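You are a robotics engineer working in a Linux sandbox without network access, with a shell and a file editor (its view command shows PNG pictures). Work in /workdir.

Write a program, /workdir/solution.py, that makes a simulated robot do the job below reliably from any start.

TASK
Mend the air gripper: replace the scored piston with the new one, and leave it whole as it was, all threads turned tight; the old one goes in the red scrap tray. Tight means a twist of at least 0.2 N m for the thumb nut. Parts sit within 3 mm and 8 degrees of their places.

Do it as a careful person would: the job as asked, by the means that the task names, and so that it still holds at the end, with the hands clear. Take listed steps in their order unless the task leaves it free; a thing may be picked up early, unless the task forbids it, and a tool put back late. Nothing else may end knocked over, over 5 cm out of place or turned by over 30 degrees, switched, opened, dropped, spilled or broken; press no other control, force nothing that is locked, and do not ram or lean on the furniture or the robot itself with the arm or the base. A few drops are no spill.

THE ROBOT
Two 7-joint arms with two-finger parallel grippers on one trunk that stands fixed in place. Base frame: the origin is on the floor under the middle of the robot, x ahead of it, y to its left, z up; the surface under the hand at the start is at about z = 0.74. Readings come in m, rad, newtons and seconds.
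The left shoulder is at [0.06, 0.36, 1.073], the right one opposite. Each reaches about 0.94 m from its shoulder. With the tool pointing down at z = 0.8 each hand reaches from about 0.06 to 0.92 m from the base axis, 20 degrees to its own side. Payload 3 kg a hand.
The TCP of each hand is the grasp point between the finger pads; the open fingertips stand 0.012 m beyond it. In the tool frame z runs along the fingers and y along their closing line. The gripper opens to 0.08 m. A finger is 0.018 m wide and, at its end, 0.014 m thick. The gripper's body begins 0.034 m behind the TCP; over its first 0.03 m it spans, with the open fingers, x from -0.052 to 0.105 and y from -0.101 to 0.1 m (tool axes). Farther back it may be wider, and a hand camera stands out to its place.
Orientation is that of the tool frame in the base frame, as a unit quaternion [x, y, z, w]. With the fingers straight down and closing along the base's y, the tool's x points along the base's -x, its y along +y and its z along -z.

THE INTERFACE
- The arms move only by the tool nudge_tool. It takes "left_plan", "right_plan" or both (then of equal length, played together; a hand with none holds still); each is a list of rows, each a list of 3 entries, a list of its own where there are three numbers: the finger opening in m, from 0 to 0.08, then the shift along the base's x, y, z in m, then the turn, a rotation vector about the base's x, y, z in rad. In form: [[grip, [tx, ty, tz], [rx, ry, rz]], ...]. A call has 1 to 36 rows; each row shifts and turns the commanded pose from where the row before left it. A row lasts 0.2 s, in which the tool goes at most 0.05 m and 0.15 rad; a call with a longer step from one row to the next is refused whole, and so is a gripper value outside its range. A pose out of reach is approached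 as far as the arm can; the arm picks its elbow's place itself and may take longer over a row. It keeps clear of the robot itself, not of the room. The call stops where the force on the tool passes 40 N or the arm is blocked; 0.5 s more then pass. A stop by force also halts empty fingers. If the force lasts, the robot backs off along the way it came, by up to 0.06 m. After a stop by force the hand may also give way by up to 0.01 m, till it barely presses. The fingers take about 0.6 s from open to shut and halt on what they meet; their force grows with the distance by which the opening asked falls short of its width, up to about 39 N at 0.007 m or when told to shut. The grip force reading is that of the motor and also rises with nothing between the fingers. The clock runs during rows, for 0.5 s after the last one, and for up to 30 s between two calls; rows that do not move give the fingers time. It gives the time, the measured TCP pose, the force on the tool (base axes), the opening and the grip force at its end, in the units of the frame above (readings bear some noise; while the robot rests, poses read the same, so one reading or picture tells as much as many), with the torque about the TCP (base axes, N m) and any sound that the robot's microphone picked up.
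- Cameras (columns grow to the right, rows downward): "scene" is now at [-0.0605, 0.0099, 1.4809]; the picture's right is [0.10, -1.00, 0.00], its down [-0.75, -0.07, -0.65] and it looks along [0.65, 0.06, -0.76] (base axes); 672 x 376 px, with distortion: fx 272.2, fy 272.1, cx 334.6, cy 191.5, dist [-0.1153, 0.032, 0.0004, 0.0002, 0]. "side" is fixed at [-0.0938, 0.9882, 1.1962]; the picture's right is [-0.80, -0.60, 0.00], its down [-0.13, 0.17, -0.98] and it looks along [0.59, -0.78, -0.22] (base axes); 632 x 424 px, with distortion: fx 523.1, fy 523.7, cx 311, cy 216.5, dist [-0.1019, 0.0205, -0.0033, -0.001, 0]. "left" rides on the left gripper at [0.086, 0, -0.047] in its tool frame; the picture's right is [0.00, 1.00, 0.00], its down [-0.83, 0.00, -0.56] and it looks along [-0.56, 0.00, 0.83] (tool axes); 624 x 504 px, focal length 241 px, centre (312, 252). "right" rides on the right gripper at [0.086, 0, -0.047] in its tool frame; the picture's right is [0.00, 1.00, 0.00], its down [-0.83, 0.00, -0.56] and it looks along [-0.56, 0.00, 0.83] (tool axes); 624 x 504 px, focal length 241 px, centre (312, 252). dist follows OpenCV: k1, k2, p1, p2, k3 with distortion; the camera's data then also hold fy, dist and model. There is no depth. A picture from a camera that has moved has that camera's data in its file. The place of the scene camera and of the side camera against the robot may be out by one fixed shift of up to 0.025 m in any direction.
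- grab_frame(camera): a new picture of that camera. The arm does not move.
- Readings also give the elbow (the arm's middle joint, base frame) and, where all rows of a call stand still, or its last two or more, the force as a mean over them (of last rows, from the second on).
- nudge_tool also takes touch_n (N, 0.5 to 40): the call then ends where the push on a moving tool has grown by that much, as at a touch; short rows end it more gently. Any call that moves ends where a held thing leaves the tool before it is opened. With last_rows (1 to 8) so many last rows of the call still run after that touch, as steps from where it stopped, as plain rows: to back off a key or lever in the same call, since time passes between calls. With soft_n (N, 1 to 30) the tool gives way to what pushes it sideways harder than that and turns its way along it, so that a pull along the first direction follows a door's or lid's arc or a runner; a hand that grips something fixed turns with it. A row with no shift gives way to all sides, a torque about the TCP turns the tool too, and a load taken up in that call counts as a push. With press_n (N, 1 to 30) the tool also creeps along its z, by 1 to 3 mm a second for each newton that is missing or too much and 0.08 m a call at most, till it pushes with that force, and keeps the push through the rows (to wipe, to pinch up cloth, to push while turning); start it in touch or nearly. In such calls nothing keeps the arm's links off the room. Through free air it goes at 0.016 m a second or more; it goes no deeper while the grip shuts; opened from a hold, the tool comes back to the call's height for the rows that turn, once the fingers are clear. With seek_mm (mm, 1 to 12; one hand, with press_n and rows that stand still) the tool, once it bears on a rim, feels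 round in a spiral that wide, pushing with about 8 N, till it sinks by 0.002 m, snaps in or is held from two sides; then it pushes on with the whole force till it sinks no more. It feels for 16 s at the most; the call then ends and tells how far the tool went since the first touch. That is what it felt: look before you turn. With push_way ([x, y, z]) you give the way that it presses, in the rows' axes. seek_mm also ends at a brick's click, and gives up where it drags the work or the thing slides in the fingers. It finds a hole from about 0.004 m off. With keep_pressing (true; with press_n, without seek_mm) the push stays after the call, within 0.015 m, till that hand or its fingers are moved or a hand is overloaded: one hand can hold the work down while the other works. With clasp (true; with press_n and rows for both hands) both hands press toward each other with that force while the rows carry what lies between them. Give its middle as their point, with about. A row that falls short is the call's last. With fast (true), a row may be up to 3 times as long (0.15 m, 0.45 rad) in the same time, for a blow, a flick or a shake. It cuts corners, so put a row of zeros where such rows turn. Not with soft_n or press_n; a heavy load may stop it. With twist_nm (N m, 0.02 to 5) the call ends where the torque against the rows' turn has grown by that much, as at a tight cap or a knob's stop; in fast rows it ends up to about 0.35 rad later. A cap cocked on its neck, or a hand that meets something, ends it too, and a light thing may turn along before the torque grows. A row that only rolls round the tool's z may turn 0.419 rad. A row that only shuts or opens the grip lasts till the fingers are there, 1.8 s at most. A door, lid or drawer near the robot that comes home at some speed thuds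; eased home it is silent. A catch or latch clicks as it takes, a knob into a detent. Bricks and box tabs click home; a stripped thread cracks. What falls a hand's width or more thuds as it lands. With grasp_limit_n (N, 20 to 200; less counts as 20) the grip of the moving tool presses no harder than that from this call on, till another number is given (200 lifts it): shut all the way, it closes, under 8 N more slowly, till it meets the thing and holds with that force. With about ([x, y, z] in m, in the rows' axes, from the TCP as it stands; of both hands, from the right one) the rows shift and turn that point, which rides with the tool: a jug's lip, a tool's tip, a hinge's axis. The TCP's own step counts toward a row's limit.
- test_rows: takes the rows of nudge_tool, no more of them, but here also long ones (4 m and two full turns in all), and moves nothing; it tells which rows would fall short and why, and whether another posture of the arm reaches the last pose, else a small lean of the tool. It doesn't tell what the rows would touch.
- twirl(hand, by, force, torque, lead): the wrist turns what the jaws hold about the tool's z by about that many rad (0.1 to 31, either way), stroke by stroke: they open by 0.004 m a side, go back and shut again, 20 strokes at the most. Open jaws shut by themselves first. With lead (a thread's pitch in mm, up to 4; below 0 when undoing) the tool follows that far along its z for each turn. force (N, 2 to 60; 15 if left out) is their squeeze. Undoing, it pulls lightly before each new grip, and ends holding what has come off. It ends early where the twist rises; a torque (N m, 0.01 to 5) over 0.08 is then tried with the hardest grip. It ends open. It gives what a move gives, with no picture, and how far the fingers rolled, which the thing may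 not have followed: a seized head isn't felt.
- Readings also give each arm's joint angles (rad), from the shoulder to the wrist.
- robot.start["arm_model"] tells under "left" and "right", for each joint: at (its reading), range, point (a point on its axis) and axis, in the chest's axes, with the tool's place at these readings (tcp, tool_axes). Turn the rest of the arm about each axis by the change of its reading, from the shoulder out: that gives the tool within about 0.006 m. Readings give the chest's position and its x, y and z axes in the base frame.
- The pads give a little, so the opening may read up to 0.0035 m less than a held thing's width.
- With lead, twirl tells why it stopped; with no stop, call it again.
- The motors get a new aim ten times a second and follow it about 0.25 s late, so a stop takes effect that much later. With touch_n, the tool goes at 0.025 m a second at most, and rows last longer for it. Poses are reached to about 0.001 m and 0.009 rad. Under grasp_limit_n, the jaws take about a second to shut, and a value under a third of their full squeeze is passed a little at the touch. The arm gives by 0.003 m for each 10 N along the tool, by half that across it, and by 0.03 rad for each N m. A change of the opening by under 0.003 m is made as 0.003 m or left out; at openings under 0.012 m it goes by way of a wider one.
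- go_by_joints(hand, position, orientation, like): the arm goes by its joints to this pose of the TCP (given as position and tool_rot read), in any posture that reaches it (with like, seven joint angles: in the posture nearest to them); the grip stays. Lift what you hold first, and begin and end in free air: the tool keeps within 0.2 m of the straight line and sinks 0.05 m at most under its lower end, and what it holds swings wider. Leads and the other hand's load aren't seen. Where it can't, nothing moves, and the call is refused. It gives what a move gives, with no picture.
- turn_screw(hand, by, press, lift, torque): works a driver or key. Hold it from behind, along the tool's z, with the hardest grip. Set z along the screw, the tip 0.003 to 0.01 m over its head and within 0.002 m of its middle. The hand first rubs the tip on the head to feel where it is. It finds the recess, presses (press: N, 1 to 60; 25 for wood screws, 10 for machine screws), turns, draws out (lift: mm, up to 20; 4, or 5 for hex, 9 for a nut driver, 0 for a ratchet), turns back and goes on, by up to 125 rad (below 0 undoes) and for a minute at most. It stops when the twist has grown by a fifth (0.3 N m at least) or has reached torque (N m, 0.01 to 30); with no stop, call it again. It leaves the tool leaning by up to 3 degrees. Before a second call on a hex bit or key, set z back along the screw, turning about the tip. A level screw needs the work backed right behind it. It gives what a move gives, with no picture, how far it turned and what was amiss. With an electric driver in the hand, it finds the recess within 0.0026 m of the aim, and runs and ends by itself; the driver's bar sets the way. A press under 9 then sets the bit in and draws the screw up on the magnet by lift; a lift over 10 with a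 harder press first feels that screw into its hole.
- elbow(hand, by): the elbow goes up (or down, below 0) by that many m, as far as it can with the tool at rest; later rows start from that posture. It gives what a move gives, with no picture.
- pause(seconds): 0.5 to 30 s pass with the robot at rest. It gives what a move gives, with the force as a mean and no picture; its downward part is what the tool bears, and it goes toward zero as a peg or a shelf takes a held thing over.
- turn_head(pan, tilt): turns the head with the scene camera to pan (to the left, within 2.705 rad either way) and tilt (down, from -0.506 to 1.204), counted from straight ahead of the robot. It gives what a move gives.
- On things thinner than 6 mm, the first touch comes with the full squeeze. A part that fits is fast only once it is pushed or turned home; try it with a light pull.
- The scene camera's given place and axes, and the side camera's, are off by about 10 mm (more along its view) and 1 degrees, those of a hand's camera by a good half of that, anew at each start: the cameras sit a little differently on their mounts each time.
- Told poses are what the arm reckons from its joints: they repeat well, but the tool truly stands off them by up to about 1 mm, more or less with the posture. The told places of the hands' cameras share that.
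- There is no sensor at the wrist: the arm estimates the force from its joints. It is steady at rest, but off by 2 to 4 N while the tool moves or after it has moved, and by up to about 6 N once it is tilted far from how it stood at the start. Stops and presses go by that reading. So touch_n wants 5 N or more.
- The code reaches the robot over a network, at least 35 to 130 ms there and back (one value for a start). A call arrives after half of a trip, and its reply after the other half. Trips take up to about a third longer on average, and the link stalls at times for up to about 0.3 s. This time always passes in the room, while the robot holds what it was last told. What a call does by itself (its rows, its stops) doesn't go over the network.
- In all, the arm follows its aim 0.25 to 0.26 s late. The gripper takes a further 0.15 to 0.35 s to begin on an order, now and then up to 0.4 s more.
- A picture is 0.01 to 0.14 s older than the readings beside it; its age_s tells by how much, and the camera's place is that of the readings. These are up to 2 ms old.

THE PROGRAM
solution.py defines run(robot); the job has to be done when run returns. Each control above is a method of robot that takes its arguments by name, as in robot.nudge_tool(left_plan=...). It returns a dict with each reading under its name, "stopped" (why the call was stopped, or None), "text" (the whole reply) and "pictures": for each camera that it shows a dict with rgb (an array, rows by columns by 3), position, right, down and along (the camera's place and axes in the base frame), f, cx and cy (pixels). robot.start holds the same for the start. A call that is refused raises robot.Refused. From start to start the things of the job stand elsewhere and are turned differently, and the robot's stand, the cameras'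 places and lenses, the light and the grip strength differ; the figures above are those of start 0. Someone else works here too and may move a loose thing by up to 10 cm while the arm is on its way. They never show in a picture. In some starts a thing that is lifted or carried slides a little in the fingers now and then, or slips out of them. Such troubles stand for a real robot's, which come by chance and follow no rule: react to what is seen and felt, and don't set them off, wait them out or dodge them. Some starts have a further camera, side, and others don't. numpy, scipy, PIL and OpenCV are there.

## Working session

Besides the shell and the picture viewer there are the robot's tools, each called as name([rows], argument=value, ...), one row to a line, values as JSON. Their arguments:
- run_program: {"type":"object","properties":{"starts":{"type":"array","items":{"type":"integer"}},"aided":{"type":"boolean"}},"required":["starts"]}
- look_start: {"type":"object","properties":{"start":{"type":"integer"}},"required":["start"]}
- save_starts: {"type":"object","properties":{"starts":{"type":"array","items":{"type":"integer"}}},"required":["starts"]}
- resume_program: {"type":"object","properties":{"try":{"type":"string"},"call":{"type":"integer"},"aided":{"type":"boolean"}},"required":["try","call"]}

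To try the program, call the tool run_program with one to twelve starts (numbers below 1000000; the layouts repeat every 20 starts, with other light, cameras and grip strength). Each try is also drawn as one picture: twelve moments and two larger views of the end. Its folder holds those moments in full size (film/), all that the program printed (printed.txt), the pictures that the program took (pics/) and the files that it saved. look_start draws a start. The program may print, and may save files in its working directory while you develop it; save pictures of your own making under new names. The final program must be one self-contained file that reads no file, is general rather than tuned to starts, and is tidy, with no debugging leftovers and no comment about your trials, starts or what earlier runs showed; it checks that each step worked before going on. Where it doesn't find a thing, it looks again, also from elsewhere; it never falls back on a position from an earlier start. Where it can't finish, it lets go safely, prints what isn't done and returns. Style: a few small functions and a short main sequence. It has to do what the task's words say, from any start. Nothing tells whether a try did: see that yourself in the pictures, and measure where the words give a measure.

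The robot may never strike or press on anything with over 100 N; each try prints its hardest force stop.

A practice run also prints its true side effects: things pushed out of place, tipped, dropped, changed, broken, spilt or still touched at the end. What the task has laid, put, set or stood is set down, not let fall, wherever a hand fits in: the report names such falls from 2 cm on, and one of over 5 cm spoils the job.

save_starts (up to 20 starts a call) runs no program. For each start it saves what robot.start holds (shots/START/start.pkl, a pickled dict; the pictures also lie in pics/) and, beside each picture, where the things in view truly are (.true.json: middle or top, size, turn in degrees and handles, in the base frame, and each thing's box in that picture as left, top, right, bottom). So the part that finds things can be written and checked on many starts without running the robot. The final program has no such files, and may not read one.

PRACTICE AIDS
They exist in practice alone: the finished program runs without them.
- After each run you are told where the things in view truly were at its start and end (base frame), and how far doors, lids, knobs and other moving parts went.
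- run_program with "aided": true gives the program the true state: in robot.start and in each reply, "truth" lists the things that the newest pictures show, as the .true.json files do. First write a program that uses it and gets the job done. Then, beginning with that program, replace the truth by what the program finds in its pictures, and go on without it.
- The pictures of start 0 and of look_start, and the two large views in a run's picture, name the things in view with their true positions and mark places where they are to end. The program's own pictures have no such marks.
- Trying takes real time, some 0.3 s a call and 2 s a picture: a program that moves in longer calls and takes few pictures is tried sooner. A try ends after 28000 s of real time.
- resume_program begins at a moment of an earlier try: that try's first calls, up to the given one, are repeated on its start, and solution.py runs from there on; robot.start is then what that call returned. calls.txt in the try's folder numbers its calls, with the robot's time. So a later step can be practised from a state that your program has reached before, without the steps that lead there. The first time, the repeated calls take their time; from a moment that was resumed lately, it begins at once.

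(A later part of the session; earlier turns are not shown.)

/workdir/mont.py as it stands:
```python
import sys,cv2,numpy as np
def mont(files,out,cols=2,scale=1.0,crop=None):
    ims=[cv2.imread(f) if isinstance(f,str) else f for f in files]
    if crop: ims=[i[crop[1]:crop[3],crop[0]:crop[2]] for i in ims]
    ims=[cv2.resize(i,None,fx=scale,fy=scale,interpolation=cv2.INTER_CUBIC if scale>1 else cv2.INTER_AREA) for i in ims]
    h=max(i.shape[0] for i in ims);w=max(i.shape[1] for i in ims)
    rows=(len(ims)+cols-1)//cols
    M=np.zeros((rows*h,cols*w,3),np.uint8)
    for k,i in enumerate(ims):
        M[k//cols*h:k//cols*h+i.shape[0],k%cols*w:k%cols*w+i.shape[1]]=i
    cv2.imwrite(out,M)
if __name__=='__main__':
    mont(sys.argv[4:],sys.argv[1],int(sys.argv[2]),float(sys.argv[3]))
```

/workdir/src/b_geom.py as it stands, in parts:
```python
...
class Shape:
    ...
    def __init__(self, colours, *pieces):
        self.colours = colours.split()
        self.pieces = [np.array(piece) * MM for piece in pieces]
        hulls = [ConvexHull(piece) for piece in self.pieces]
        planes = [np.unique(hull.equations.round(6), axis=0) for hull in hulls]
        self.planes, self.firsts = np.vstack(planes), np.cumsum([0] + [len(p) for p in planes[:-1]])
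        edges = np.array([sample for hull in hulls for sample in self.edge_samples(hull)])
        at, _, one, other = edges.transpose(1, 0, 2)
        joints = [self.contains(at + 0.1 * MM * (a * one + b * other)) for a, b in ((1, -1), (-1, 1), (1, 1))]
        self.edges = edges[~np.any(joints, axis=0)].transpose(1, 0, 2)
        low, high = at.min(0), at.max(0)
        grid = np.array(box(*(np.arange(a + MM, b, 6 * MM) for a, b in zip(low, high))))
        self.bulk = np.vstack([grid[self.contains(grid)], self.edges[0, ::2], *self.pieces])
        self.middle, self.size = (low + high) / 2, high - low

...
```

```bash
cd /workdir; cat src/d_see.py; cat ft.py; cat data.py
```

```text
# ---------------------------------------------------------------- seeing

# The logarithms of red over green, of blue over green and of green, each less that of the table.
COLOURS = {"table": (0, 0, -0.1), "steel": (0.21, 0.11, 0.2), "black": (0.13, 0.03, -1), "brass": (0.33, -0.55, 0),
           "orange": (0.75, -0.45, 0), "red": (0.95, 0.1, -0.7), "tan": (0.42, -0.12, 0)}


def smooth(image, blur):
    return cv2.GaussianBlur(image.astype(np.float32), (0, 0), blur)


def slopes(image, blur):
    image = smooth(image, blur) * (blur + 0.7)
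    return cv2.Sobel(image, -1, 1, 0, scale=0.3), cv2.Sobel(image, -1, 0, 1, scale=0.3)


def sample(image, pixels):
    return cv2.remap(image, pixels.astype(np.float32), None, cv2.INTER_LINEAR)


class View:
    """A picture, the camera's pose, and the things that are known to stand in it, as (shape, pose)."""

    def __init__(self, picture, camera, things):
        self.rgb, self.camera, self.things = picture["rgb"], camera, things
        self.focal, self.centre = picture["f"], np.array([picture["cx"], picture["cy"]])
        red, green, blue = np.log(smooth(self.rgb, 1) + 8).transpose(2, 0, 1)
        tones = np.dstack([red - green, blue - green, green])
        greenish = (red + blue - 2 * green < -0.17) & (red - green < -0.05)
        tones -= np.median(tones[greenish], axis=0) if greenish.any() else 0
        self.labels = np.argmin([(tones - np.float32(c)) ** 2 @ np.float32((1, 1, 0.06)) for c in COLOURS.values()], 0)
        self.cues = {}

    def mask(self, *colours):
        return np.isin(self.labels, [list(COLOURS).index(colour) for colour in colours]).astype(np.float32)

    def project(self, points):
        points = apply(inv(self.camera), points)
        return points[..., :2] / np.maximum(points[..., 2:], MM) * self.focal + self.centre

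    def shows(self, points, things):
        pixels = self.project(points)
        seen = ((pixels > 3) & (pixels < np.subtract(self.labels.shape[::-1], 4))).all(1)
        for shape, place in things:
            seen[seen] = ~shape.hides(apply(inv(place), self.camera[:3, 3]), apply(inv(place), points[seen]))
        return seen

    def outline(self, shape, place, others):
        """A shape's visible edges: points, outward normals in the picture, and which lie on its silhouette."""
        at, along, one, other = shape.edges @ place[:3, :3].T
        at = at + place[:3, 3]
        fronts = [((at - self.camera[:3, 3]) * normal).sum(1) < 0 for normal in (one, other)]
        rim = fronts[0] != fronts[1]
        pixels = self.project(at)
        across = (self.project(at + along) - pixels)[:, ::-1] * (1, -1)
        length = np.linalg.norm(across, axis=1) + 1e-9
        across *= (np.sign(((self.project(at + MM * (one + other)) - pixels) * across).sum(1)) / length)[:, None]
        keep = (rim | fronts[0] & ((one * other).sum(1) < 0.8)) & (RANDOM.random(len(at)) < length)
        keep[keep] = self.shows(at[keep], self.things + others)
        return at[keep], across[keep], rim[keep]

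    def match(self, shape, points, across, rim, blur):
        """How well each edge point lies on an edge of the picture, with the shape's colour on its inner side."""
        if blur not in self.cues:
            u, v = slopes(np.sqrt(self.rgb + 4.0), blur)
            self.cues[blur] = np.dstack([(u * u).sum(2), 2 * (u * v).sum(2), (v * v).sum(2)])
        if (shape, blur) not in self.cues:
            self.cues[shape, blur] = np.dstack(slopes(self.mask(*shape.colours), blur))
        pixels, (u, v) = self.project(points), across.T
        edge = np.sqrt(np.abs((sample(self.cues[blur], pixels) * np.c_[u * u, u * v, v * v]).sum(2)))
        return edge / (edge + 2.5) - 0.4 * rim * (sample(self.cues[shape, blur], pixels) * across).sum(2)


def fit(views, items, frame, spread, blurs=(3, 3, 1.5, 1.5, 0.7, 0.7, 0.7, 0.7), count=300):
    """Shift and turn the items together, in the frame's axes, till they match the views.

    The spread says how far they may be off. Gives the motion in the base frame and the match, from 0 to 1.
    """
    spread = np.array(spread, float)
    tries = RANDOM.normal(size=(3 * count, 6)) * spread
    tries[0], motion, last = 0, np.eye(4), None
    for blur in blurs:
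        if blur != last:
            moved, last = [(shape, motion @ place) for shape, place in items], blur
            outlines = [(view, shape, *view.outline(shape, place, moved)) for view in views for shape, place in moved]
            outlines = [(view, shape, apply(inv(motion @ frame), at), *rest)
                        for view, shape, at, *rest in outlines if len(at)]
            if sum(len(outline[2]) for outline in outlines) < 15:
                return motion, 0.0
        turns = frame[:3, :3] @ Rotation.from_rotvec(tries[:, 3:]).as_matrix()
        shifts = apply(frame, tries[:, None, :3])
        match = np.hstack([view.match(shape, at @ turns.transpose(0, 2, 1) + shifts, across, rim, blur)
                           for view, shape, at, across, rim in outlines]).mean(1)
        order = np.argsort(0.004 * ((tries / (spread + 1e-12)) ** 2).sum(1) - match)
        best = tries[order[:count // 12]]
        motion = frame @ pose(best[0, :3], best[0, 3:]) @ inv(frame)
        a, b, c = best[RANDOM.integers(len(best), size=(3, count))]
        tries = np.vstack([best, a + 0.6 * (b - c) + RANDOM.normal(size=(count, 6)) * spread * 0.03 * blur])
    return motion, match[order[0]]


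import data as dt, pickle, time, numpy as np
exec(''.join(open(f'/workdir/src/{f}.py').read() for f in ('a_head','b_geom','c_shapes','d_see')))
np.set_printoptions(precision=2,suppress=True,linewidth=200)
mo=pickle.load(open('/workdir/mounts2.pkl','rb')); NOM=dt.NOM
def hand(T,gap,PAD=PAD,FINGER=FINGER):
    return [(s,T@pose(turn=(0,0,a))@pose((0,gap/2,0))) for s in (PAD,FINGER) for a in (0,np.pi)]
def overlay(v,items,s=2,crop=None):
    im=cv2.resize((255*(v.rgb[:,:,::-1]/255.)**0.6).astype(np.uint8),None,fx=s,fy=s,interpolation=cv2.INTER_CUBIC)
    for sh,T in items:
        p,n,rim=v.outline(sh,T,items)
        for q,r in zip(v.project(p),rim): cv2.circle(im,tuple(np.round(((q+0.5)*s-0.5)*16).astype(int)),18,(0,0,255) if r else (255,0,255),-1,cv2.LINE_AA,4)
    im=im[::-1,::-1]
    if crop: im=im[int(crop[1]*s):int(crop[3]*s),int(crop[0]*s):int(crop[2]*s)]
    return im.copy()
def tile(ims,c,f='/workdir/v/a.png'):
    H=max(i.shape[0] for i in ims);W=max(i.shape[1] for i in ims)
    ims=[np.pad(i,((0,H-i.shape[0]),(0,W-i.shape[1]),(0,0))) for i in ims]; ims+=[ims[0]*0]*(-len(ims)%c)
    cv2.imwrite(f,np.vstack([np.hstack(ims[k:k+c]) for k in range(0,len(ims),c)]))
def score(v,items,others=()):
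    r=[]
    for sh,T in items:
        o=v.outline(sh,T,list(items)+list(others))
        if len(o[0]): r.append(v.match(sh,o[0][None],o[1],o[2],0.7)[0])
    return np.hstack(r) if r else np.zeros(0)
from models import *
import pickle,glob,functools
np.set_printoptions(precision=2,suppress=True,linewidth=200)
S=(0,2,3,5,6,8,10,13,14,15,17,19)
a=np.radians(34.2)
NOM=np.array([[0,-np.cos(a),-np.sin(a),0.086],[1,0,0,0],[0,-np.sin(a),np.cos(a),-0.047],[0,0,0,1]])
def told(p):
    T=np.eye(4); T[:3]=np.array([p[k] for k in('right','down','along','position')]).T; return T
@functools.cache
def offset(s,cam,run='011'):
    d=[]
    for f in glob.glob(f'runs/{run}_start{s}/*grip_*.pkl'):
        p=pickle.load(open(f,'rb'))
        if p['cam']==cam: d.append((told(p)@inv(NOM))[:3,3]-p['tcp'])
    return np.median(d,0)
def load(s,pat,run='011',cam='left'):
    out=[]
    for f in sorted(glob.glob(f'runs/{run}_start{s}/{pat}.pkl')):
        p=pickle.load(open(f,'rb'))
        if p['cam']!=cam: continue
        p['position']=np.array(p['position'])-offset(s,cam); p['tool']=told(p)@inv(NOM); p['name']=f.split('/')[-1][:-4]; out.append(p)
    return out
def getG(s):
    p=load(s,'002*')[0]; return np.round([t for t in p['truth'] if t['name']=='cover plate'][0]['centre'][:2],2)
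def fmt(m): return f"{np.round(m[:3,3]*1000,1)} {np.round(np.degrees(Rotation.from_matrix(m[:3,:3]).as_rotvec()),2)}"
```

```bash
cd /workdir; cat lib2.py; cat aided1.py
```

```text
import numpy as np, cv2, pickle, time, os, builtins
from scipy.spatial.transform import Rotation as Rot
Z=[0,0,0]
def print(*a):
    with open("log.txt","a") as f: builtins.print(*a,file=f)
DOWN = np.diag([-1.0, 1.0, -1.0])
def rotv(v): return Rot.from_rotvec(v).as_matrix()
def yawed(deg,lean=0): return rotv([0,0,np.radians(deg)])@rotv([0,np.radians(lean),0]) @ DOWN
CAM_P=np.array([0.086,0,-0.047])
NP=[0]
def short(rep):
    keep=[l for l in rep['text'].split('\n') if not l.startswith(('left','right','chest','head','time','stops so'))]
    s=' | '.join(keep)
    for a,b in (('the force on the tool changed by as much as was asked','TOUCH'),("; the commanded pose now lies on the row's line, as far along as the tool got",''),('; the commanded pose is now the measured one',''),(' (the readings are from after the stop)',''),(' (left hand)',''),(' (right hand)','')): s=s.replace(a,b)
    return s[:300]
class Arm:
    def __init__(s, robot, name):
        s.r, s.n = robot, name
        s.sync(robot.start); s.cp=s.p.copy(); s.cR=s.R.copy()
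        s.g = 0.0 if robot.start[name+'_gripper_force']>10 else min(0.08,robot.start[name+'_finger_gap'])
    def sync(s, rep):
        s.last=rep
        s.p = np.array(rep[s.n+'_position']); s.R = Rot.from_quat(rep[s.n+'_tool_rot']).as_matrix()
        s.F=np.array(rep[s.n+'_contact_force']); s.M=np.array(rep[s.n+'_moment']); s.gap=rep[s.n+'_finger_gap']; s.gf=rep[s.n+'_gripper_force']
    def show(s,tag=''):
        l=s.last
        f=lambda v,n=1:'['+' '.join(f'{x:.{n}f}' for x in v)+']'
        print(f"[{tag}] t={l['time']} p={f(s.p*1000)} e={f((s.p-s.cp)*1000)} rv={f(np.degrees(Rot.from_matrix(s.R@DOWN.T).as_rotvec()))} F={f(s.F)} M={f(s.M,2)} gap={s.gap*1000:.1f} gf={s.gf} {short(l)}")
    def rows(s, rows, **kw):
        rep = s.r.nudge_tool(**{s.n+'_plan': rows}, **kw)
        s.sync(rep)
        for g,t,w in rows:
            s.cp=s.cp+t; s.cR=rotv(w)@s.cR; s.g=g
        if rep['stopped'] and 'on the row' in rep['stopped'] and 'touch_n' in kw: s.cp[2]=s.p[2]
        elif rep['stopped'] or 'press_n' in kw or 'soft_n' in kw: s.cp=s.p.copy(); s.cR=s.R.copy()
        return rep
    def path(s,*pts,g=None,step=0.045,tag='go',free=False,**kw):
        if g is not None: s.g=g
        rows=[]; p0,R0=s.cp,s.cR
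        for pt in pts:
            p,R=pt[:2]; st=pt[2] if len(pt)>2 else step
            p=p0 if p is None else np.array(p,float); R=R0 if R is None else R
            d=p-p0; w=Rot.from_matrix(R@R0.T).as_rotvec()
            n = int(max(1,np.ceil(np.linalg.norm(d)/st), np.ceil(np.linalg.norm(w)/0.145)))
            rows+=[[s.g,list(d/n),list(w/n)]]*n; p0,R0=p,R
        for k in range(0,len(rows),36):
            rep=s.rows(rows[k:k+36],**kw)
            if rep['stopped']: break
        s.show(tag)
        if free and not rep['stopped']:
            s.cp=s.cp+0.3*(s.p-s.cp); s.cR=rotv(0.3*Rot.from_matrix(s.R@s.cR.T).as_rotvec())@s.cR
        return rep
    def go(s,p=None,R=None,**kw): return s.path((p,R),**kw)
    def grip(s,g,**kw):
        rep=s.rows([[g,Z,Z]],**kw); s.show('grip'); return rep
    def pic(s,name,cam=None):
        cam=cam or s.n
        rep=s.r.grab_frame(camera=cam)
        p=dict(rep['pictures'][cam]); p['tcp']=s.p.copy(); p['R']=s.R.copy(); p['truth']=rep.get('truth') or []; p['gap']=s.gap; p['cam']=cam
        NP[0]+=1; name=f'{NP[0]:03d}_{name}'
        pickle.dump(p,open(name+'.pkl','wb'))
        if p['truth']:
            t='; '.join(f"{x['name'].split()[0 if 'p' in x['name'].split()[1][0] else 1]} {[round(v*1000) for v in x['centre']]} y{x.get('yaw'):.0f} t{x.get('tilt')}" for x in p['truth'] if 'centre' in x and x['name']!='leaflet' and changed(x))
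            print('  PIC',name,t)
        return p
_seen=set()
def changed(x):
    k=(x['name'],tuple(x['centre']),x['yaw'],x['tilt'])
    if k in _seen: return False
    _seen.add(k); return True
def truth(rep,name):
    return [x for x in rep['truth'] if x['name']==name]
# name: truth name, half height, grasp offset (y, z over the bottom), opening, width, half x, half y, seat (y, bottom z), clear z of the bottom
P={'nut+':('thumb nut',0.0105,0,0.0138,0.04,0.0245,0.013,0.013,0.07,0.8465,0.858),
   'nut-':('thumb nut',0.0105,0,0.0138,0.04,0.0245,0.013,0.013,-0.07,0.8465,0.858),
   'cover':('cover plate',0.004,0.062,0.0133,0.072,0.0536,0.027,0.085,0,0.83,0.896),
   'jaw+':('gripper jaw',0.039,-0.005,0.052,0.045,0.0238,0.012,0.02,0.0305,0.808,0.84),
   'jaw-':('gripper jaw',0.039,0.005,0.052,0.045,0.0238,0.012,0.02,-0.0305,0.808,0.84),
   'guide':('guide plate',0.017,0,0.0145,0.074,0.054,0.027,0.085,0,0.796,0.86),
   'old':('scored piston',0.03,0,0.046,0.04,0.0132,0.02,0.02,0,0.764,0.806),
   'new':('new piston',0.03,0,0.040,0.04,0.0132,0.02,0.02,0,0.764,0.806)}
class Lost(Exception): pass
def near(pic,n,c):
    L=truth(pic,P[n][0])
    if not L: return None
    return min(L,key=lambda t:np.linalg.norm(np.array(t['centre'])-c))
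def holding(A,n): return A.gf>15 and abs(A.gap-P[n][5])<0.004
def lost(A,n):
    print('!!!! LOST',n); A.pic('lost_'+n)
    A.r.pause(seconds=2); A.path((A.cp+[0,0,0.1],None),g=0.08); A.pic('lost2_'+n); A.pic('lost3_'+n,'scene'); raise Lost(n)
def spot(G,n,taken):
    hx,hy=P[n][6:8]; gy=P[n][2]; best=None
    for x in np.arange(0.27,G[0]-0.05,0.01):
        for y in np.arange(-0.25,0.5,0.01):
            d=np.hypot(x-0.06,y+gy-0.36)
            if not 0.3<d<0.72: continue
            ok=True
            for (tx,ty,ax,ay,tall) in taken:
                if abs(x-tx)<ax+P[n][4]/2+0.045 and abs(y-ty)<ay+hy+0.025: ok=False
                if tall and abs(x-tx)<ax+0.12 and -0.07-ay<ty-y-gy<0.12+ay: ok=False
            c=np.hypot(x-G[0],y-G[1]-P[n][8])
            if ok and (best is None or c<best[0]): best=(c,x,y)
    taken.append((best[1],best[2],hx,hy,n[:3]=='jaw'))
    return np.array(best[1:])
def take(A,n,c,yaw=-90,hi=0.93):
    """c: centre"""
    _,hh,gy,gz,op=P[n][:5]
    for k in range(3):
        g=np.array(c)+[0,gy,gz-hh]
        top=max(g[2]+0.05,c[2]+hh+0.02)
        if k==0: A.path((A.cp*[1,1,0]+[0,0,max(hi,A.cp[2])],None),([g[0],g[1],hi],yawed(yaw)),([g[0],g[1],top],None),g=op,free=True)
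        else: A.go([g[0],g[1],top],free=True)
        t=near(A.pic('look_'+n),n,c)
        if t is None: print('not seen'); break
        d=np.linalg.norm(np.array(t['centre'])-c); c=np.array(t['centre'])
        if d>0.003: print('!!!! MOVED',n,d)
        if t['tilt']>8: raise Lost(n)
        if d<0.01: break
    g=c+[0,gy,gz-hh]
    if n[:3] in('cov','jaw','gui'):
        a=(t['yaw'] if t else -90); a=(a+180)%180-180; yaw=a; g=c+rotv([0,0,np.radians(a+90)])@[0,gy,gz-hh]
    A.path(([g[0],g[1],top],yawed(yaw)),(g,None,0.025))
    A.grip(0)
    if not holding(A,n): print('!!!! MISSED',n); A.pic('missed_'+n); A.grip(op); raise Lost(n)
    A.pic('grip_'+n)
    return g[2]-(c[2]-hh)
def carry(A,n,gz,xy,zend,above,yaw=-90,out=True):
    gy=P[n][2]; zc=P[n][10]+gz; p=A.cp.copy(); q=np.array([xy[0],xy[1]+gy,zend+gz])
    if out:
        mid=p[:2]+[-0.085 if q[0]<p[0]-0.05 else 0,0]
        A.path(([p[0],p[1],zc],None,0.008),([*mid,zc],None,0.025),([q[0],q[1],max(0.82+gz,q[2]+above)],yawed(yaw),0.035),(q+[0,0,above],None,0.03),free=True,tag='carry')
    else:
        A.path((p+[0,0,0.02],None,0.008),([p[0],p[1],zc],None,0.025),([q[0],q[1],zc],yawed(yaw),0.03),free=True,tag='carry')
    if not holding(A,n): lost(A,n)
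    t=near(A.pic('over_'+n),n,A.p)
    if t is not None:
        off=np.array(t['centre'])-A.p+[0,gy,gz-P[n][1]]
        print('   in hand',np.round(off*1000,1),t['tilt'])
        if np.abs(off).max()>0.0025 or t['tilt']>2: print('!!!! SLID',n); q=q-off
    A.go([q[0],q[1],A.cp[2]],yawed(yaw)) if np.linalg.norm(A.cp[:2]-q[:2])>0.002 else None
    A.path((q+[0,0,0.004],None,0.005),(q-[0,0,0.004],None,0.002),touch_n=8,tag='down '+n)
    print('   short by',round((A.p[2]-q[2])*1000,1))
    if not holding(A,n): lost(A,n)
def release(A,n):
    A.grip(P[n][4]); A.go(A.cp+[0,0,0.05],step=0.025,free=True); A.pic('left_'+n)
AS=0.41; E1=[0,0,1e-3]; E2=[0,0,-1e-3]; DZ=0.00125*AS/2/np.pi
def stroke(s,dz):
    return [[0.033,Z,[0,0,s*1e-3]]]+[[0.033,[0,0,(dz-5*s*DZ)/5],[0,0,-s*AS]]]*5+[[0,Z,[0,0,-s*1e-3]]]+[[0,[0,0,s*DZ],[0,0,s*AS]]]*5
def unscrew(L,xy):
    L.path((L.cp*[1,1,0]+[0,0,max(0.93,L.cp[2])],None),([*xy,0.93],yawed(-90-58.7)),([*xy,0.88],None),g=0.036,free=True)
    L.go([*xy,0.8555],step=0.015)
    L.grip(0.0)
    L.rows([[0,[0,0,DZ],[0,0,AS]]]*5); L.show('first')
    for k in range(6):
        L.rows(stroke(1,0.00023)*3); L.show('3 strokes')
    for k in range(8):
        z=L.p[2]; zc=L.cp[2]
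        L.rows([[0,[0,0,z+0.0035-zc],Z]]); L.show('pull')
        if L.p[2]-z>0.0022 and L.F[2]>-3.5: break
        L.rows([[0,[0,0,zc-L.cp[2]],Z]]+stroke(1,0.0003))
    t=near(L.pic('off'),'nut+',L.p)
    return L.p[2]-t['centre'][2]+0.0105
def screw(L,hard):
    L.rows([[0,[0,0,-0.002],Z]]+[[0,[0,0,-DZ],[0,0,-AS]]]*5); L.show('first')
    z=L.p[2]
    L.rows([[0,[0,0,z+0.003-L.cp[2]],Z]]); L.show('pull')
    L.rows([[0,[0,0,z-L.cp[2]],Z]]); L.pic('started')
    dz=(0.8555-L.cp[2])/18
    for k in range(5):
        r=L.rows(stroke(-1,dz)*3); L.show('3 strokes')
        if r['stopped'] or L.gap<0.02: raise Lost('screw')
    L.pic('screwed')
    for k in range(8):
        st=stroke(-1,dz if k<3 else 0)
        L.rows(st[:7]); L.show('back')
        r=L.rows(st[7:],twist_nm=0.35); L.show('stroke')
        if r['stopped']: break
    L.rows([[0,Z,Z]]*3); L.show('rest'); L.pic('tight')
    for k in range(hard):
        L.rows([[0,Z,[0,0,-0.03]]]+[[0,Z,Z]]*2); L.show('more')
    L.grip(0.034); L.pic('tight2')
    L.go(L.cp+[0,0,0.06])
def run(robot):
    t0=time.time()
    try: job(robot)
    except Lost as e: print('ABORT',e)
    except Exception:
        import traceback; print(traceback.format_exc())
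    print('wall',time.time()-t0)
def job(robot):
    L=Arm(robot,'left'); Rr=Arm(robot,'right')
    Rr.go([0.4,-0.5,1.1])
    L.go([0.45,0.15,1.12],yawed(0,15),free=True); pv=L.pic('survey')
    G=np.array(truth(robot.start,'cover plate')[0]['centre'])[:2]
    N=np.array((truth(pv,'new piston')+truth(robot.start,'new piston'))[0]['centre'])
    T=np.array((truth(pv,'scrap')+truth(robot.start,'scrap'))[0]['top'])
    for k,(yaw,lean,d) in enumerate([(0,0,(-0.02,0,0.93)),(-60,25,(0,0,0.94)),(-150,0,(0,0,0.93))]):
        L.go([G[0]+d[0],G[1]+d[1],d[2]],yawed(yaw,lean),free=True); L.pic(f'cal{k}')
    L.pic('scene','scene')
    taken=[(G[0],G[1],0.045,0.11,False),(G[0],G[1],0.027,0.085,True),(N[0],N[1],0.02,0.02,True),(T[0],T[1],0.06,0.075,False)]
    at={}
    seat=lambda n:np.array([G[0],G[1]+P[n][8],P[n][9]+P[n][1]])
    for n in ('nut+','nut-','cover','jaw+','jaw-','guide'):
        try:
            gz=unscrew(L,seat(n)[:2]) if n[:3]=='nut' else take(L,n,seat(n))
            xy=spot(G,n,taken)
            carry(L,n,gz,xy,0.74,0.012); release(L,n); at[n]=np.array([*xy,0.74+P[n][1]])
        except Lost:
            if n[:3]=='nut': continue
            gz=take(L,n,seat(n)); carry(L,n,gz,xy,0.74,0.012); release(L,n); at[n]=np.array([*xy,0.74+P[n][1]])
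    print('MARK open')
    A=L
    if G[1]<0.12:
        L.go(L.cp*[1,1,0]+[0,0,0.95]); L.go([0.45,0.35,1.0]); A=Rr
    for k in range(2):
        try:
            gz=take(A,'old',seat('old')); carry(A,'old',gz,T[:2]+([-0.025,0.04] if A is L else [0,0]),0.744,0.012); release(A,'old'); break
        except Lost: pass
    if A is Rr: Rr.go(Rr.cp*[1,1,0]+[0,0,0.95]); Rr.go([0.4,-0.5,1.1])
    at['new']=N
    for n in ('new','guide','jaw-','jaw+','cover','nut-','nut+'):
        if n not in at: continue
        for k in range(2):
            try:
                yaw=-90
                if n=='new' and N[0]>G[0]+0.05: yaw=0 if abs(N[1]-G[1])<0.03 else -10
                gz=take(L,n,at[n],yaw)
                carry(L,n,gz,seat(n)[:2],P[n][9],0,-90+58.7 if n[:3]=='nut' else -90,False); break
            except Lost:
                if k: raise
        if n[:3]=='nut': screw(L,0 if n=='nut-' or G[0]>0.6 else 14)
        else: release(L,n)
    L.go([*G,0.95],yawed(-60)); L.pic('end')
```

View /workdir/start0/pics/000_scene.png

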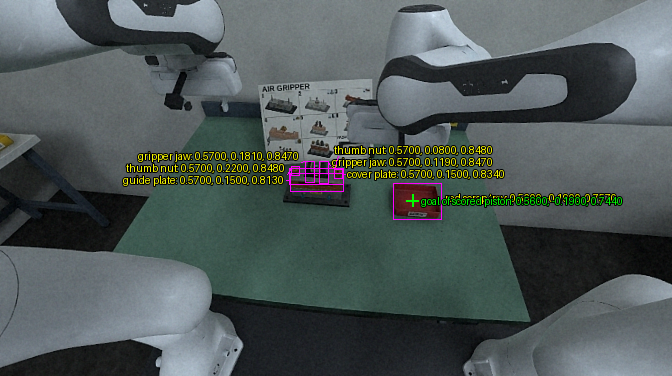

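```bash
cd /workdir; cat pv.py; cat fing2.py; cat mock.py; ls runs; ls runs/011_start15; cat runs/011_start15/log.txt | cut -c1-220 | head -60
```

```text
import sys,pickle,cv2,numpy as np
from mont import mont
def load(f):
    return pickle.load(open(f,'rb'))
def img(f,rot=False,gamma=0.75):
    if f.endswith('.pkl'): i=load(f)['rgb'][:,:,::-1].copy()
    else: i=cv2.imread(f)
    i=(255*(i/255.)**gamma).astype(np.uint8)
    return i[::-1,::-1].copy() if rot else i
if __name__=='__main__':
    import argparse
    a=argparse.ArgumentParser(); a.add_argument('files',nargs='+'); a.add_argument('-o',default='v/a.png'); a.add_argument('-c',type=int,default=2); a.add_argument('-s',type=float,default=1); a.add_argument('-r',action='store_true'); a.add_argument('-x',type=int,nargs=4); a.add_argument('-g',type=float,default=0.75)
    a=a.parse_args()
    mont([img(f,a.r,a.g) for f in a.files],a.o,a.c,a.s,a.x)
from ft import *
F=dict(x=9,y0=-2,y1=7,z0=-5.5,z1=10.3,y2=11.5,lx=10,l0=6.5,l1=13,l2=28,l3=17,lz=-21,s0=8,pz=-36)
def mk(d):
    d=type('D',(),d)
    return (Shape('black',box((-d.x,d.x),(d.y0,d.y1),(d.z0,d.z1))),
      Shape('steel',box((-d.x,d.x),(d.y1,d.y2),(d.z0,d.z1+.2)),prism((-d.lx,d.lx),[(d.l0,d.z0),(d.l1,d.z0),(d.l2,d.lz),(d.l3,d.lz)]),box((-d.lx,d.lx),(d.s0,d.l2),(-37,d.lz))),
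      Shape('steel',box((-20,20),(-101,101),(-100,d.pz))))
V=[]
for s in dt.S:
    for p in dt.load(s,'004*')+dt.load(s,'*left_jaw-')[:1]+dt.load(s,'*left_nut-'):
        V.append((View(p,NOM@mo[s],[]),p['gap']))
def total(d):
    P,Fi,Pa=mk(d)
    return np.hstack([score(v,hand(np.eye(4),g,P,Fi)+[(Pa,np.eye(4))]) for v,g in V]).mean()
for it,st in enumerate((0.8,0.4,0.2)):
    for k in F:
        vals=F[k]+st*np.arange(-2,3); sc=[total({**F,k:x}) for x in vals]; F[k]=round(float(vals[np.argmax(sc)]),2)
    print(F,max(sc),flush=True)
P,Fi,Pa=mk(F)
tile([overlay(v,hand(np.eye(4),g,P,Fi)+[(Pa,np.eye(4))],3,(20,0,600,200)) for v,g in (V[3],V[25],V[8])],1)
import sys,pickle,numpy as np,os,json,copy,glob
from scipy.spatial.transform import Rotation as Rot
class Mock:
    class Refused(Exception): pass
    def __init__(s,n):
        s.start=pickle.load(open(f'/workdir/shots/{n}/start.pkl','rb'))
        T=[]
        for f in glob.glob(f'/workdir/shots/{n}/pics/*.true.json'):
            j=json.load(open(f)); j=j if isinstance(j,list) else j.get('things',j)
            T+=j
        s.T=T; s.start['truth']=T; s.st=dict(s.start); s.st['time']=0; s.n=0
    def nudge_tool(s,left_plan=None,right_plan=None,**kw):
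        for h,pl in(('left',left_plan),('right',right_plan)):
            if pl is None: continue
            assert 1<=len(pl)<=36
            p=np.array(s.st[h+'_position']); R=Rot.from_quat(s.st[h+'_tool_rot'])
            for g,t,w in pl:
                assert 0<=g<=0.08 and np.linalg.norm(t)<=0.05 and (np.linalg.norm(w)<=0.15 or (np.linalg.norm(w[:2])<0.01 and abs(w[2])<=0.419)),(g,t,w)
                p=p+t; R=Rot.from_rotvec(w)*R; s.st['time']+=0.2
            s.st[h+'_position']=list(p); s.st[h+'_tool_rot']=list(R.as_quat()); s.st[h+'_finger_gap']=max(g,0.0245); s.st[h+'_gripper_force']=46 if g==0 else 0
        s.st['time']=round(s.st['time']+0.6,1); s.n+=1
        return dict(s.st,stopped=None,text='')
    def grab_frame(s,camera): return dict(pictures={camera:s.start['pictures'][camera]},truth=s.T,stopped=None,text='')
    def pause(s,seconds): return dict(s.st,stopped=None,text='')
if __name__=='__main__':
    os.makedirs('/tmp/mock',exist_ok=True); src=open('/workdir/solution.py').read(); os.chdir('/tmp/mock'); os.system('rm -f *')
    g={}; exec(src,g)
    if 'holding' in g: g['holding']=lambda *a:True
    if 'near' in g: g['near']=lambda pic,n,c:dict(centre=list(c),yaw=-90,tilt=0)
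    m=Mock(int(sys.argv[1])); g['run'](m); print(m.n,m.st['time'])
002_start19
003_start19
004_start19
005_start19
006_start19
006_start2
006_start4
007_start1
007_start10
007_start12
007_start19
007_start39
007_start5
008_start19
009_start19
010_start0
010_start10
010_start13
010_start14
010_start15
010_start17
010_start19
010_start2
010_start3
010_start5
010_start6
010_start8
011_start0
011_start10
011_start13
011_start14
011_start15
011_start17
011_start19
011_start2
011_start3
011_start5
011_start6
011_start8
001_survey.pkl
002_cal0.pkl
003_cal1.pkl
004_cal2.pkl
005_scene.pkl
006_off.pkl
007_over_nut+.pkl
008_left_nut+.pkl
009_off.pkl
010_over_nut-.pkl
011_left_nut-.pkl
012_look_cover.pkl
013_grip_cover.pkl
014_over_cover.pkl
015_left_cover.pkl
016_look_jaw+.pkl
017_grip_jaw+.pkl
018_over_jaw+.pkl
019_left_jaw+.pkl
020_look_jaw-.pkl
021_grip_jaw-.pkl
022_over_jaw-.pkl
023_left_jaw-.pkl
024_look_guide.pkl
025_grip_guide.pkl
026_over_guide.pkl
027_left_guide.pkl
028_look_old.pkl
029_grip_old.pkl
030_over_old.pkl
031_left_old.pkl
032_look_new.pkl
033_grip_new.pkl
034_over_new.pkl
035_left_new.pkl
036_look_guide.pkl
037_grip_guide.pkl
038_over_guide.pkl
039_left_guide.pkl
040_look_jaw-.pkl
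041_grip_jaw-.pkl
042_over_jaw-.pkl
043_left_jaw-.pkl
044_look_jaw+.pkl
045_grip_jaw+.pkl
046_over_jaw+.pkl
047_left_jaw+.pkl
048_look_cover.pkl
049_grip_cover.pkl
050_over_cover.pkl
051_left_cover.pkl
052_look_nut-.pkl
053_grip_nut-.pkl
054_over_nut-.pkl
055_started.pkl
056_screwed.pkl
057_tight.pkl
058_tight2.pkl
059_look_nut+.pkl
060_grip_nut+.pkl
061_over_nut+.pkl
062_started.pkl
063_screwed.pkl
064_tight.pkl
065_tight2.pkl
066_end.pkl
calls.txt
film
film.png
log.txt
pics
printed.txt
solution.py
[go] t=2.2 p=[399.9 -499.5 1100.3] e=[-0.1 0.5 0.3] rv=[0.2 -0.1 0.1] F=[-0.6 -0.1 0.1] M=[-0.08 0.02 -0.25] gap=80.0 gf=0.1 
[go] t=3.7 p=[449.8 150.4 1120.1] e=[-0.2 0.4 0.1] rv=[0.2 14.6 0.0] F=[0.8 -1.5 0.1] M=[0.25 0.13 0.02] gap=80.0 gf=0.0 
  PIC 001_survey new [422, 58, 770] y113 t0; guide [570, 50, 813] y-90 t0; wedge [570, 50, 820] y-90 t0; jaw [570, 19, 847] y-90 t0; jaw [570, 80, 847] y90 t0; cover [570, 50, 834] y-90 t0; nut [570, 120, 848] y-90 t0; n
[go] t=5.5 p=[549.8 50.2 930.1] e=[-0.2 0.2 0.1] rv=[-0.1 0.2 0.0] F=[-1.2 0.5 1.4] M=[-0.04 -0.12 -0.03] gap=80.0 gf=0.2 
  PIC 002_cal0 scored [570, 50, 794] y-90 t0
[go] t=7.8 p=[569.5 50.3 939.7] e=[-0.5 0.3 -0.3] rv=[13.1 22.8 -59.1] F=[1.3 -0.5 -0.2] M=[0.05 0.16 0.06] gap=80.0 gf=0.0 
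  PIC 003_cal1 
[go] t=10.7 p=[570.1 50.4 930.1] e=[0.1 0.4 0.1] rv=[0.3 0.2 -150.0] F=[-1.3 -0.8 0.8] M=[0.02 -0.18 0.07] gap=80.0 gf=0.1 
  PIC 004_cal2 
  PIC 005_scene 
[go] t=13.0 p=[569.9 119.5 880.7] e=[-0.1 -0.5 0.7] rv=[-0.2 -0.2 -149.0] F=[0.1 -0.7 0.1] M=[0.16 0.09 0.01] gap=35.6 gf=0.1 
[go] t=13.9 p=[570.2 120.0 854.8] e=[0.2 0.0 -0.7] rv=[-0.2 -0.2 -148.5] F=[-0.2 -0.6 -0.1] M=[0.19 -0.01 0.03] gap=35.6 gf=0.0 
[grip] t=15.1 p=[570.3 119.8 854.9] e=[0.3 -0.2 -0.6] rv=[-0.2 -0.2 -148.5] F=[0.0 -0.9 0.2] M=[0.19 -0.02 0.03] gap=25.0 gf=44.0 
[first] t=16.6 p=[570.0 119.8 855.3] e=[0.0 -0.2 -0.6] rv=[0.0 -0.3 -31.1] F=[-1.8 -1.1 0.7] M=[0.14 -0.05 0.01] gap=25.0 gf=44.3 
[3 strokes] t=24.4 p=[569.6 119.9 856.9] e=[-0.4 -0.1 0.3] rv=[-0.1 -0.2 -31.1] F=[-1.1 -0.4 -0.8] M=[-0.06 -0.04 -0.07] gap=24.4 gf=43.8 
[3 strokes] t=32.1 p=[570.1 119.6 858.9] e=[0.1 -0.4 1.6] rv=[-0.1 -0.3 -31.1] F=[-0.7 -0.9 -0.2] M=[0.03 0.00 -0.11] gap=24.4 gf=44.0 
[3 strokes] t=39.9 p=[570.2 119.7 860.5] e=[0.2 -0.3 2.5] rv=[0.0 -0.1 -31.2] F=[-1.1 -0.5 -0.8] M=[0.04 -0.01 -0.13] gap=25.0 gf=44.6 
[3 strokes] t=48.4 p=[569.9 120.0 861.2] e=[-0.1 0.0 2.5] rv=[0.0 -0.3 -31.4] F=[-1.8 0.0 -0.2] M=[-0.07 -0.08 -0.05] gap=24.8 gf=44.4 
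[3 strokes] t=56.9 p=[569.9 119.9 864.3] e=[-0.1 -0.1 4.9] rv=[0.2 -0.3 -31.1] F=[-1.2 0.1 1.8] M=[0.08 0.02 0.04] gap=24.6 gf=43.9 
[3 strokes] t=64.7 p=[570.0 119.8 864.6] e=[0.0 -0.2 4.6] rv=[0.0 -0.3 -31.2] F=[-0.8 -1.3 0.8] M=[0.26 0.04 -0.01] gap=24.6 gf=43.9 
[pull] t=65.5 p=[569.9 119.8 864.7] e=[-0.1 -0.2 -3.4] rv=[0.0 -0.1 -31.1] F=[5.9 -4.8 -16.1] M=[0.24 -0.02 0.02] gap=24.6 gf=44.5 
[pull] t=69.3 p=[570.3 120.2 872.9] e=[0.3 0.2 4.4] rv=[-0.3 -0.1 -31.3] F=[0.1 -1.1 -0.5] M=[0.14 -0.05 0.01] gap=24.4 gf=43.5 
  PIC 006_off nut [570, 120, 864] y-14 t0
[carry] t=73.4 p=[509.8 210.3 776.1] e=[-0.2 0.3 4.7] rv=[-0.1 -0.3 -89.6] F=[0.1 -0.5 1.1] M=[0.01 0.06 -0.06] gap=24.4 gf=44.0 
  PIC 007_over_nut+ nut [510, 211, 767] y-73 t0
   in hand [ 0.2  0.7 -0.2] 0
[down nut+] t=75.4 p=[509.8 210.4 759.3] e=[-0.2 0.4 3.9] rv=[-0.1 -0.1 -89.6] F=[0.3 0.6 3.5] M=[-0.10 0.08 -0.03] gap=24.4 gf=44.3 
   short by -0.1
[grip] t=76.5 p=[509.9 210.5 758.2] e=[-0.1 0.5 2.8] rv=[-0.1 -0.3 -89.6] F=[0.3 0.0 1.0] M=[-0.05 0.02 -0.03] gap=40.4 gf=0.1 
[go] t=77.7 p=[509.3 210.8 808.4] e=[-0.7 0.8 3.0] rv=[-0.1 -0.1 -89.6] F=[0.7 -1.0 0.4] M=[0.19 0.00 0.03] gap=40.4 gf=0.1 
  PIC 008_left_nut+ nut [510, 211, 750] y-73 t0
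[go] t=80.8 p=[570.0 -20.4 882.3] e=[0.0 -0.4 2.3] rv=[-0.2 -0.2 -148.7] F=[0.3 -0.7 1.1] M=[0.14 0.07 -0.07] gap=36.4 gf=0.1 
[go] t=81.8 p=[569.9 -20.2 857.4] e=[-0.1 -0.2 1.9] rv=[-0.2 -0.0 -148.7] F=[-2.0 -0.2 0.8] M=[0.14 -0.16 -0.08] gap=36.4 gf=0.6 
[grip] t=82.9 p=[570.1 -20.6 857.4] e=[0.1 -0.6 1.9] rv=[-0.0 -0.0 -148.7] F=[-0.4 -1.4 0.5] M=[0.08 -0.17 -0.12] gap=25.0 gf=44.1 
[first] t=84.5 p=[570.2 -20.6 857.8] e=[0.2 -0.6 1.9] rv=[-0.1 -0.2 -31.1] F=[0.4 -2.3 1.3] M=[-0.03 0.02 0.04] gap=25.0 gf=43.9 
[3 strokes] t=92.2 p=[569.3 -20.0 858.9] e=[-0.7 0.0 2.3] rv=[-0.1 -0.1 -31.2] F=[-1.6 -3.1 -0.9] M=[0.31 -0.07 -0.02] gap=24.8 gf=43.7 
[3 strokes] t=100.0 p=[569.9 -20.2 860.6] e=[-0.1 -0.2 3.3] rv=[0.0 -0.1 -31.1] F=[-0.7 -1.4 1.7] M=[0.02 -0.04 0.03] gap=25.0 gf=44.2 
[3 strokes] t=107.7 p=[569.3 -20.0 862.1] e=[-0.7 0.0 4.1] rv=[0.0 0.0 -31.1] F=[1.6 -0.1 -0.9] M=[0.14 0.21 -0.08] gap=25.0 gf=43.8 
[3 strokes] t=115.5 p=[570.5 -20.3 863.8] e=[0.5 -0.3 5.1] rv=[-0.1 -0.2 -31.2] F=[4.4 -3.9 -1.4] M=[0.26 0.28 -0.02] gap=24.4 gf=44.3 
[3 strokes] t=123.7 p=[569.8 -20.2 865.3] e=[-0.2 -0.2 5.9] rv=[-0.5 -0.2 -31.1] F=[0.8 -3.8 0.8] M=[0.02 0.25 -0.06] gap=24.6 gf=44.2 
[3 strokes] t=131.4 p=[569.6 -19.8 866.9] e=[-0.4 0.2 6.9] rv=[0.0 0.3 -31.1] F=[-2.7 -1.9 0.7] M=[0.05 -0.06 -0.06] gap=24.8 gf=43.9 
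[pull] t=132.2 p=[570.2 -18.9 876.6] e=[0.2 1.1 6.2] rv=[0.0 0.1 -31.3] F=[0.5 0.5 1.2] M=[0.08 0.04 -0.04] gap=24.8 gf=44.2 
  PIC 009_off jaw [570, 19, 847] y-91 t0; nut [571, -19, 866] y-88 t0
[carry] t=136.2 p=[509.0 -160.1 779.8] e=[-1.0 -0.1 6.7] rv=[-0.1 -0.0 -90.2] F=[1.2 -1.2 -1.2] M=[0.16 0.07 0.07] gap=24.8 gf=43.8 
  PIC 010_over_nut- nut [509, -161, 769] y-146 t0
   in hand [ 0.  -0.9 -0.2] 0
[down nut-] t=138.4 p=[509.3 -159.6 761.5] e=[-0.7 0.4 4.4] rv=[-0.1 0.1 -90.2] F=[0.8 -0.4 -1.0] M=[0.08 0.09 0.09] gap=24.8 gf=44.0 
   short by 0.4
[grip] t=139.5 p=[509.2 -159.6 761.5] e=[-0.8 0.4 4.4] rv=[-0.1 0.1 -90.2] F=[0.7 -0.5 -0.3] M=[0.08 0.09 0.09] gap=39.8 gf=0.0 
[go] t=140.7 p=[509.8 -159.0 811.3] e=[-0.2 1.0 4.2] rv=[-0.1 0.1 -90.0] F=[0.5 -1.6 -0.4] M=[0.08 0.02 -0.09] gap=39.8 gf=0.0 
  PIC 011_left_nut- nut [509, -161, 750] y-146 t0
[go] t=143.6 p=[569.4 112.0 896.3] e=[-0.6 0.0 3.0] rv=[-0.1 0.1 -90.2] F=[0.0 -0.7 -1.6] M=[0.20 0.01 -0.01] gap=71.8 gf=0.1 
  PIC 012_look_cover 
[go] t=145.0 p=[569.9 111.2 846.0] e=[-0.1 -0.8 2.7] rv=[-0.1 0.1 -90.0] F=[0.6 -1.1 1.9] M=[0.16 0.01 -0.13] gap=71.8 gf=0.0 
[grip] t=146.7 p=[569.7 111.4 845.7] e=[-0.3 -0.6 2.4] rv=[-0.1 0.1 -90.0] F=[0.3 -0.8 1.5] M=[0.13 -0.04 -0.17] gap=53.6 gf=43.7 
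  PIC 013_grip_cover 
[carry] t=151.7 p=[410.2 252.5 766.5] e=[0.2 0.5 1.2] rv=[-0.1 0.3 -90.0] F=[-1.1 -0.8 -0.4] M=[0.16 -0.13 0.05] gap=53.6 gf=44.2 
  PIC 014_over_cover cover [410, 190, 755] y-90 t0
   in hand [-0.2 -0.5 -2.2] 0
[down cover] t=153.6 p=[410.4 251.3 755.6] e=[0.4 -0.7 0.0] rv=[-0.1 0.1 -90.0] F=[-2.0 -0.8 3.6] M=[0.29 -0.16 0.08] gap=53.6 gf=43.7 stopped in row 7: TOUCH
```

```bash
cd /workdir; python3 - <<'E'
s=open('src/d_see.py').read()
s=s.replace("(shape, blur) not in self.cues","(shape.colours, blur) not in self.cues").replace("self.cues[shape, blur]","self.cues[shape.colours, blur]")
open('src/d_see.py','w').write(s)
s=open('src/b_geom.py').read()
s=s.replace("self.colours = colours.split()","self.colours = tuple(colours.split())")
open('src/b_geom.py','w').write(s)
E
r=runs/011_start15; timeout 60 python3 pv.py $r/001* $r/002* $r/012* $r/020* $r/028* $r/034* -r -c 3 -s 1
```

```text
(no output)
```

View /workdir/v/a.png

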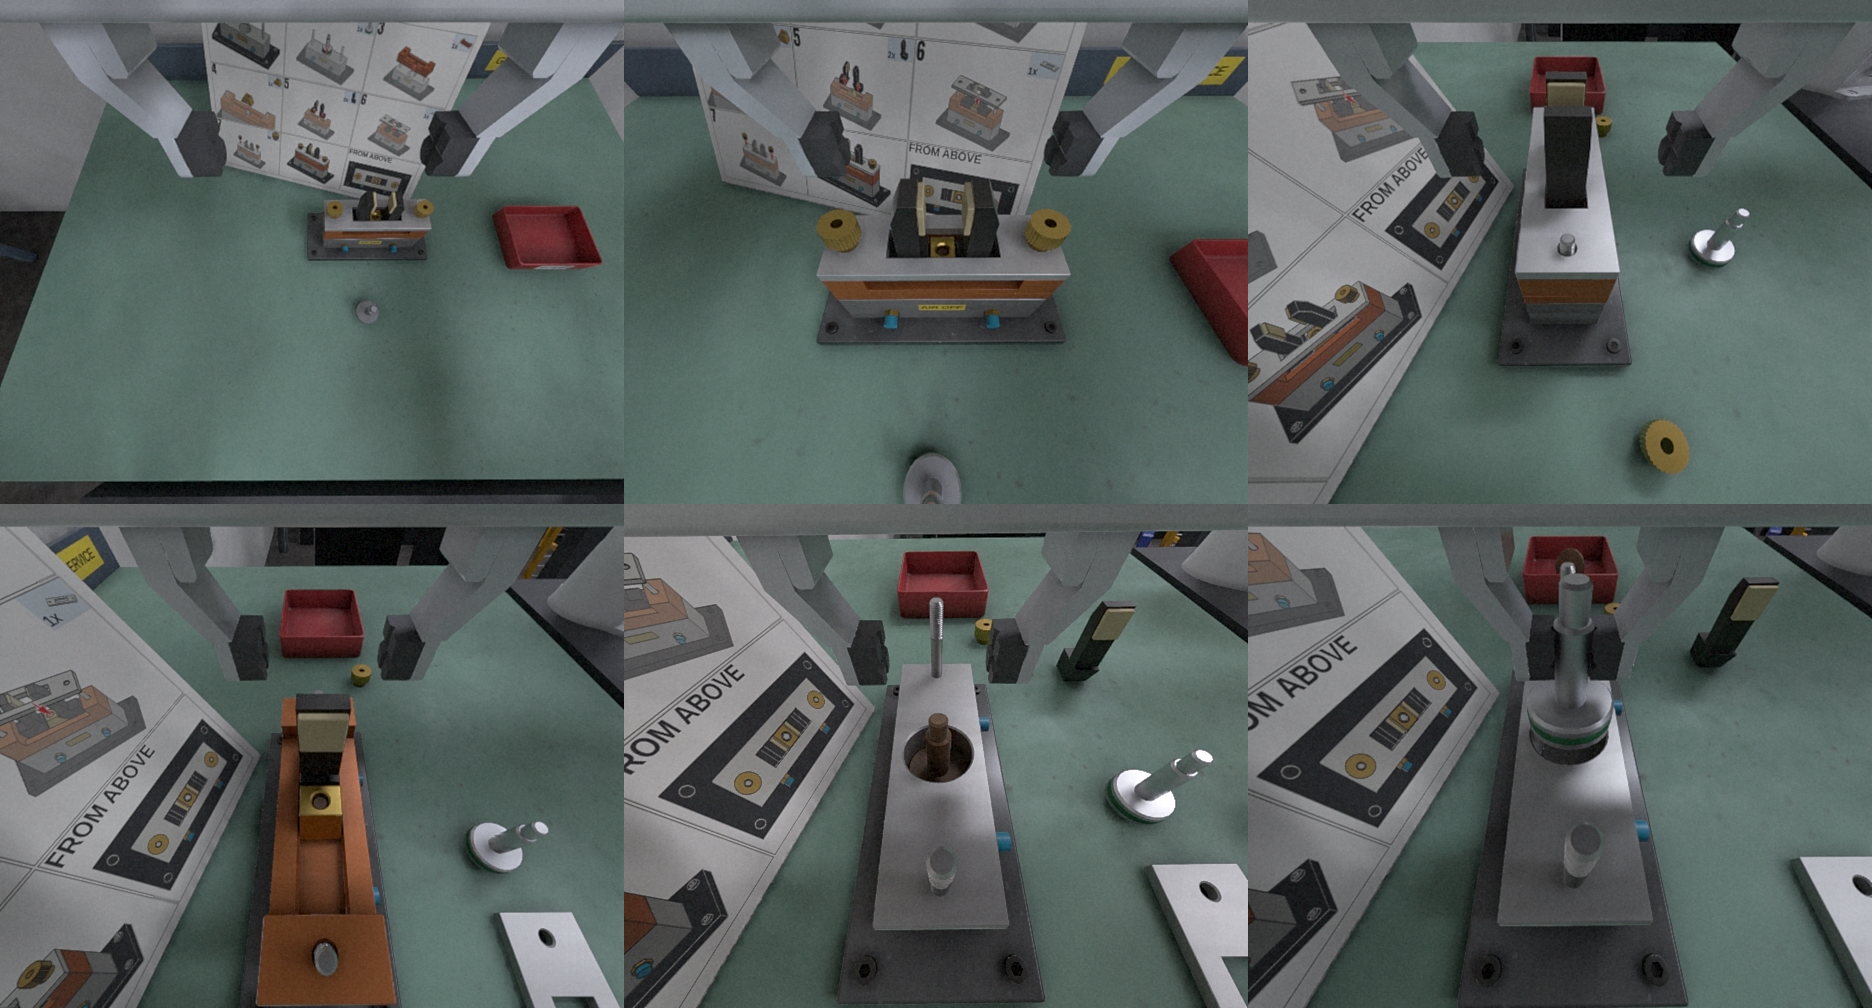

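```bash
cd /workdir; ulimit -v 3000000; time timeout 400 python3 fing2.py
```

```text
{'x': 7.4, 'y0': -0.4, 'y1': 8.6, 'z0': -6.3, 'z1': 10.3, 'y2': 10.7, 'lx': 8.4, 'l0': 8.1, 'l1': 14.6, 'l2': 27.2, 'l3': 15.4, 'lz': -21.0, 's0': 9.6, 'pz': -36.0} 0.4107160307739526
{'x': 7.4, 'y0': 0.0, 'y1': 9.4, 'z0': -5.9, 'z1': 10.7, 'y2': 10.3, 'lx': 8.8, 'l0': 8.1, 'l1': 15.4, 'l2': 26.8, 'l3': 15.8, 'lz': -21.4, 's0': 10.4, 'pz': -36.0} 0.47331125527968576
{'x': 7.8, 'y0': 0.2, 'y1': 9.8, 'z0': -5.7, 'z1': 10.5, 'y2': 10.1, 'lx': 8.8, 'l0': 8.3, 'l1': 15.8, 'l2': 26.8, 'l3': 15.8, 'lz': -21.8, 's0': 10.8, 'pz': -35.8} 0.5142471442811805
real	0m22.471s
user	0m22.191s
sys	0m0.500s
```

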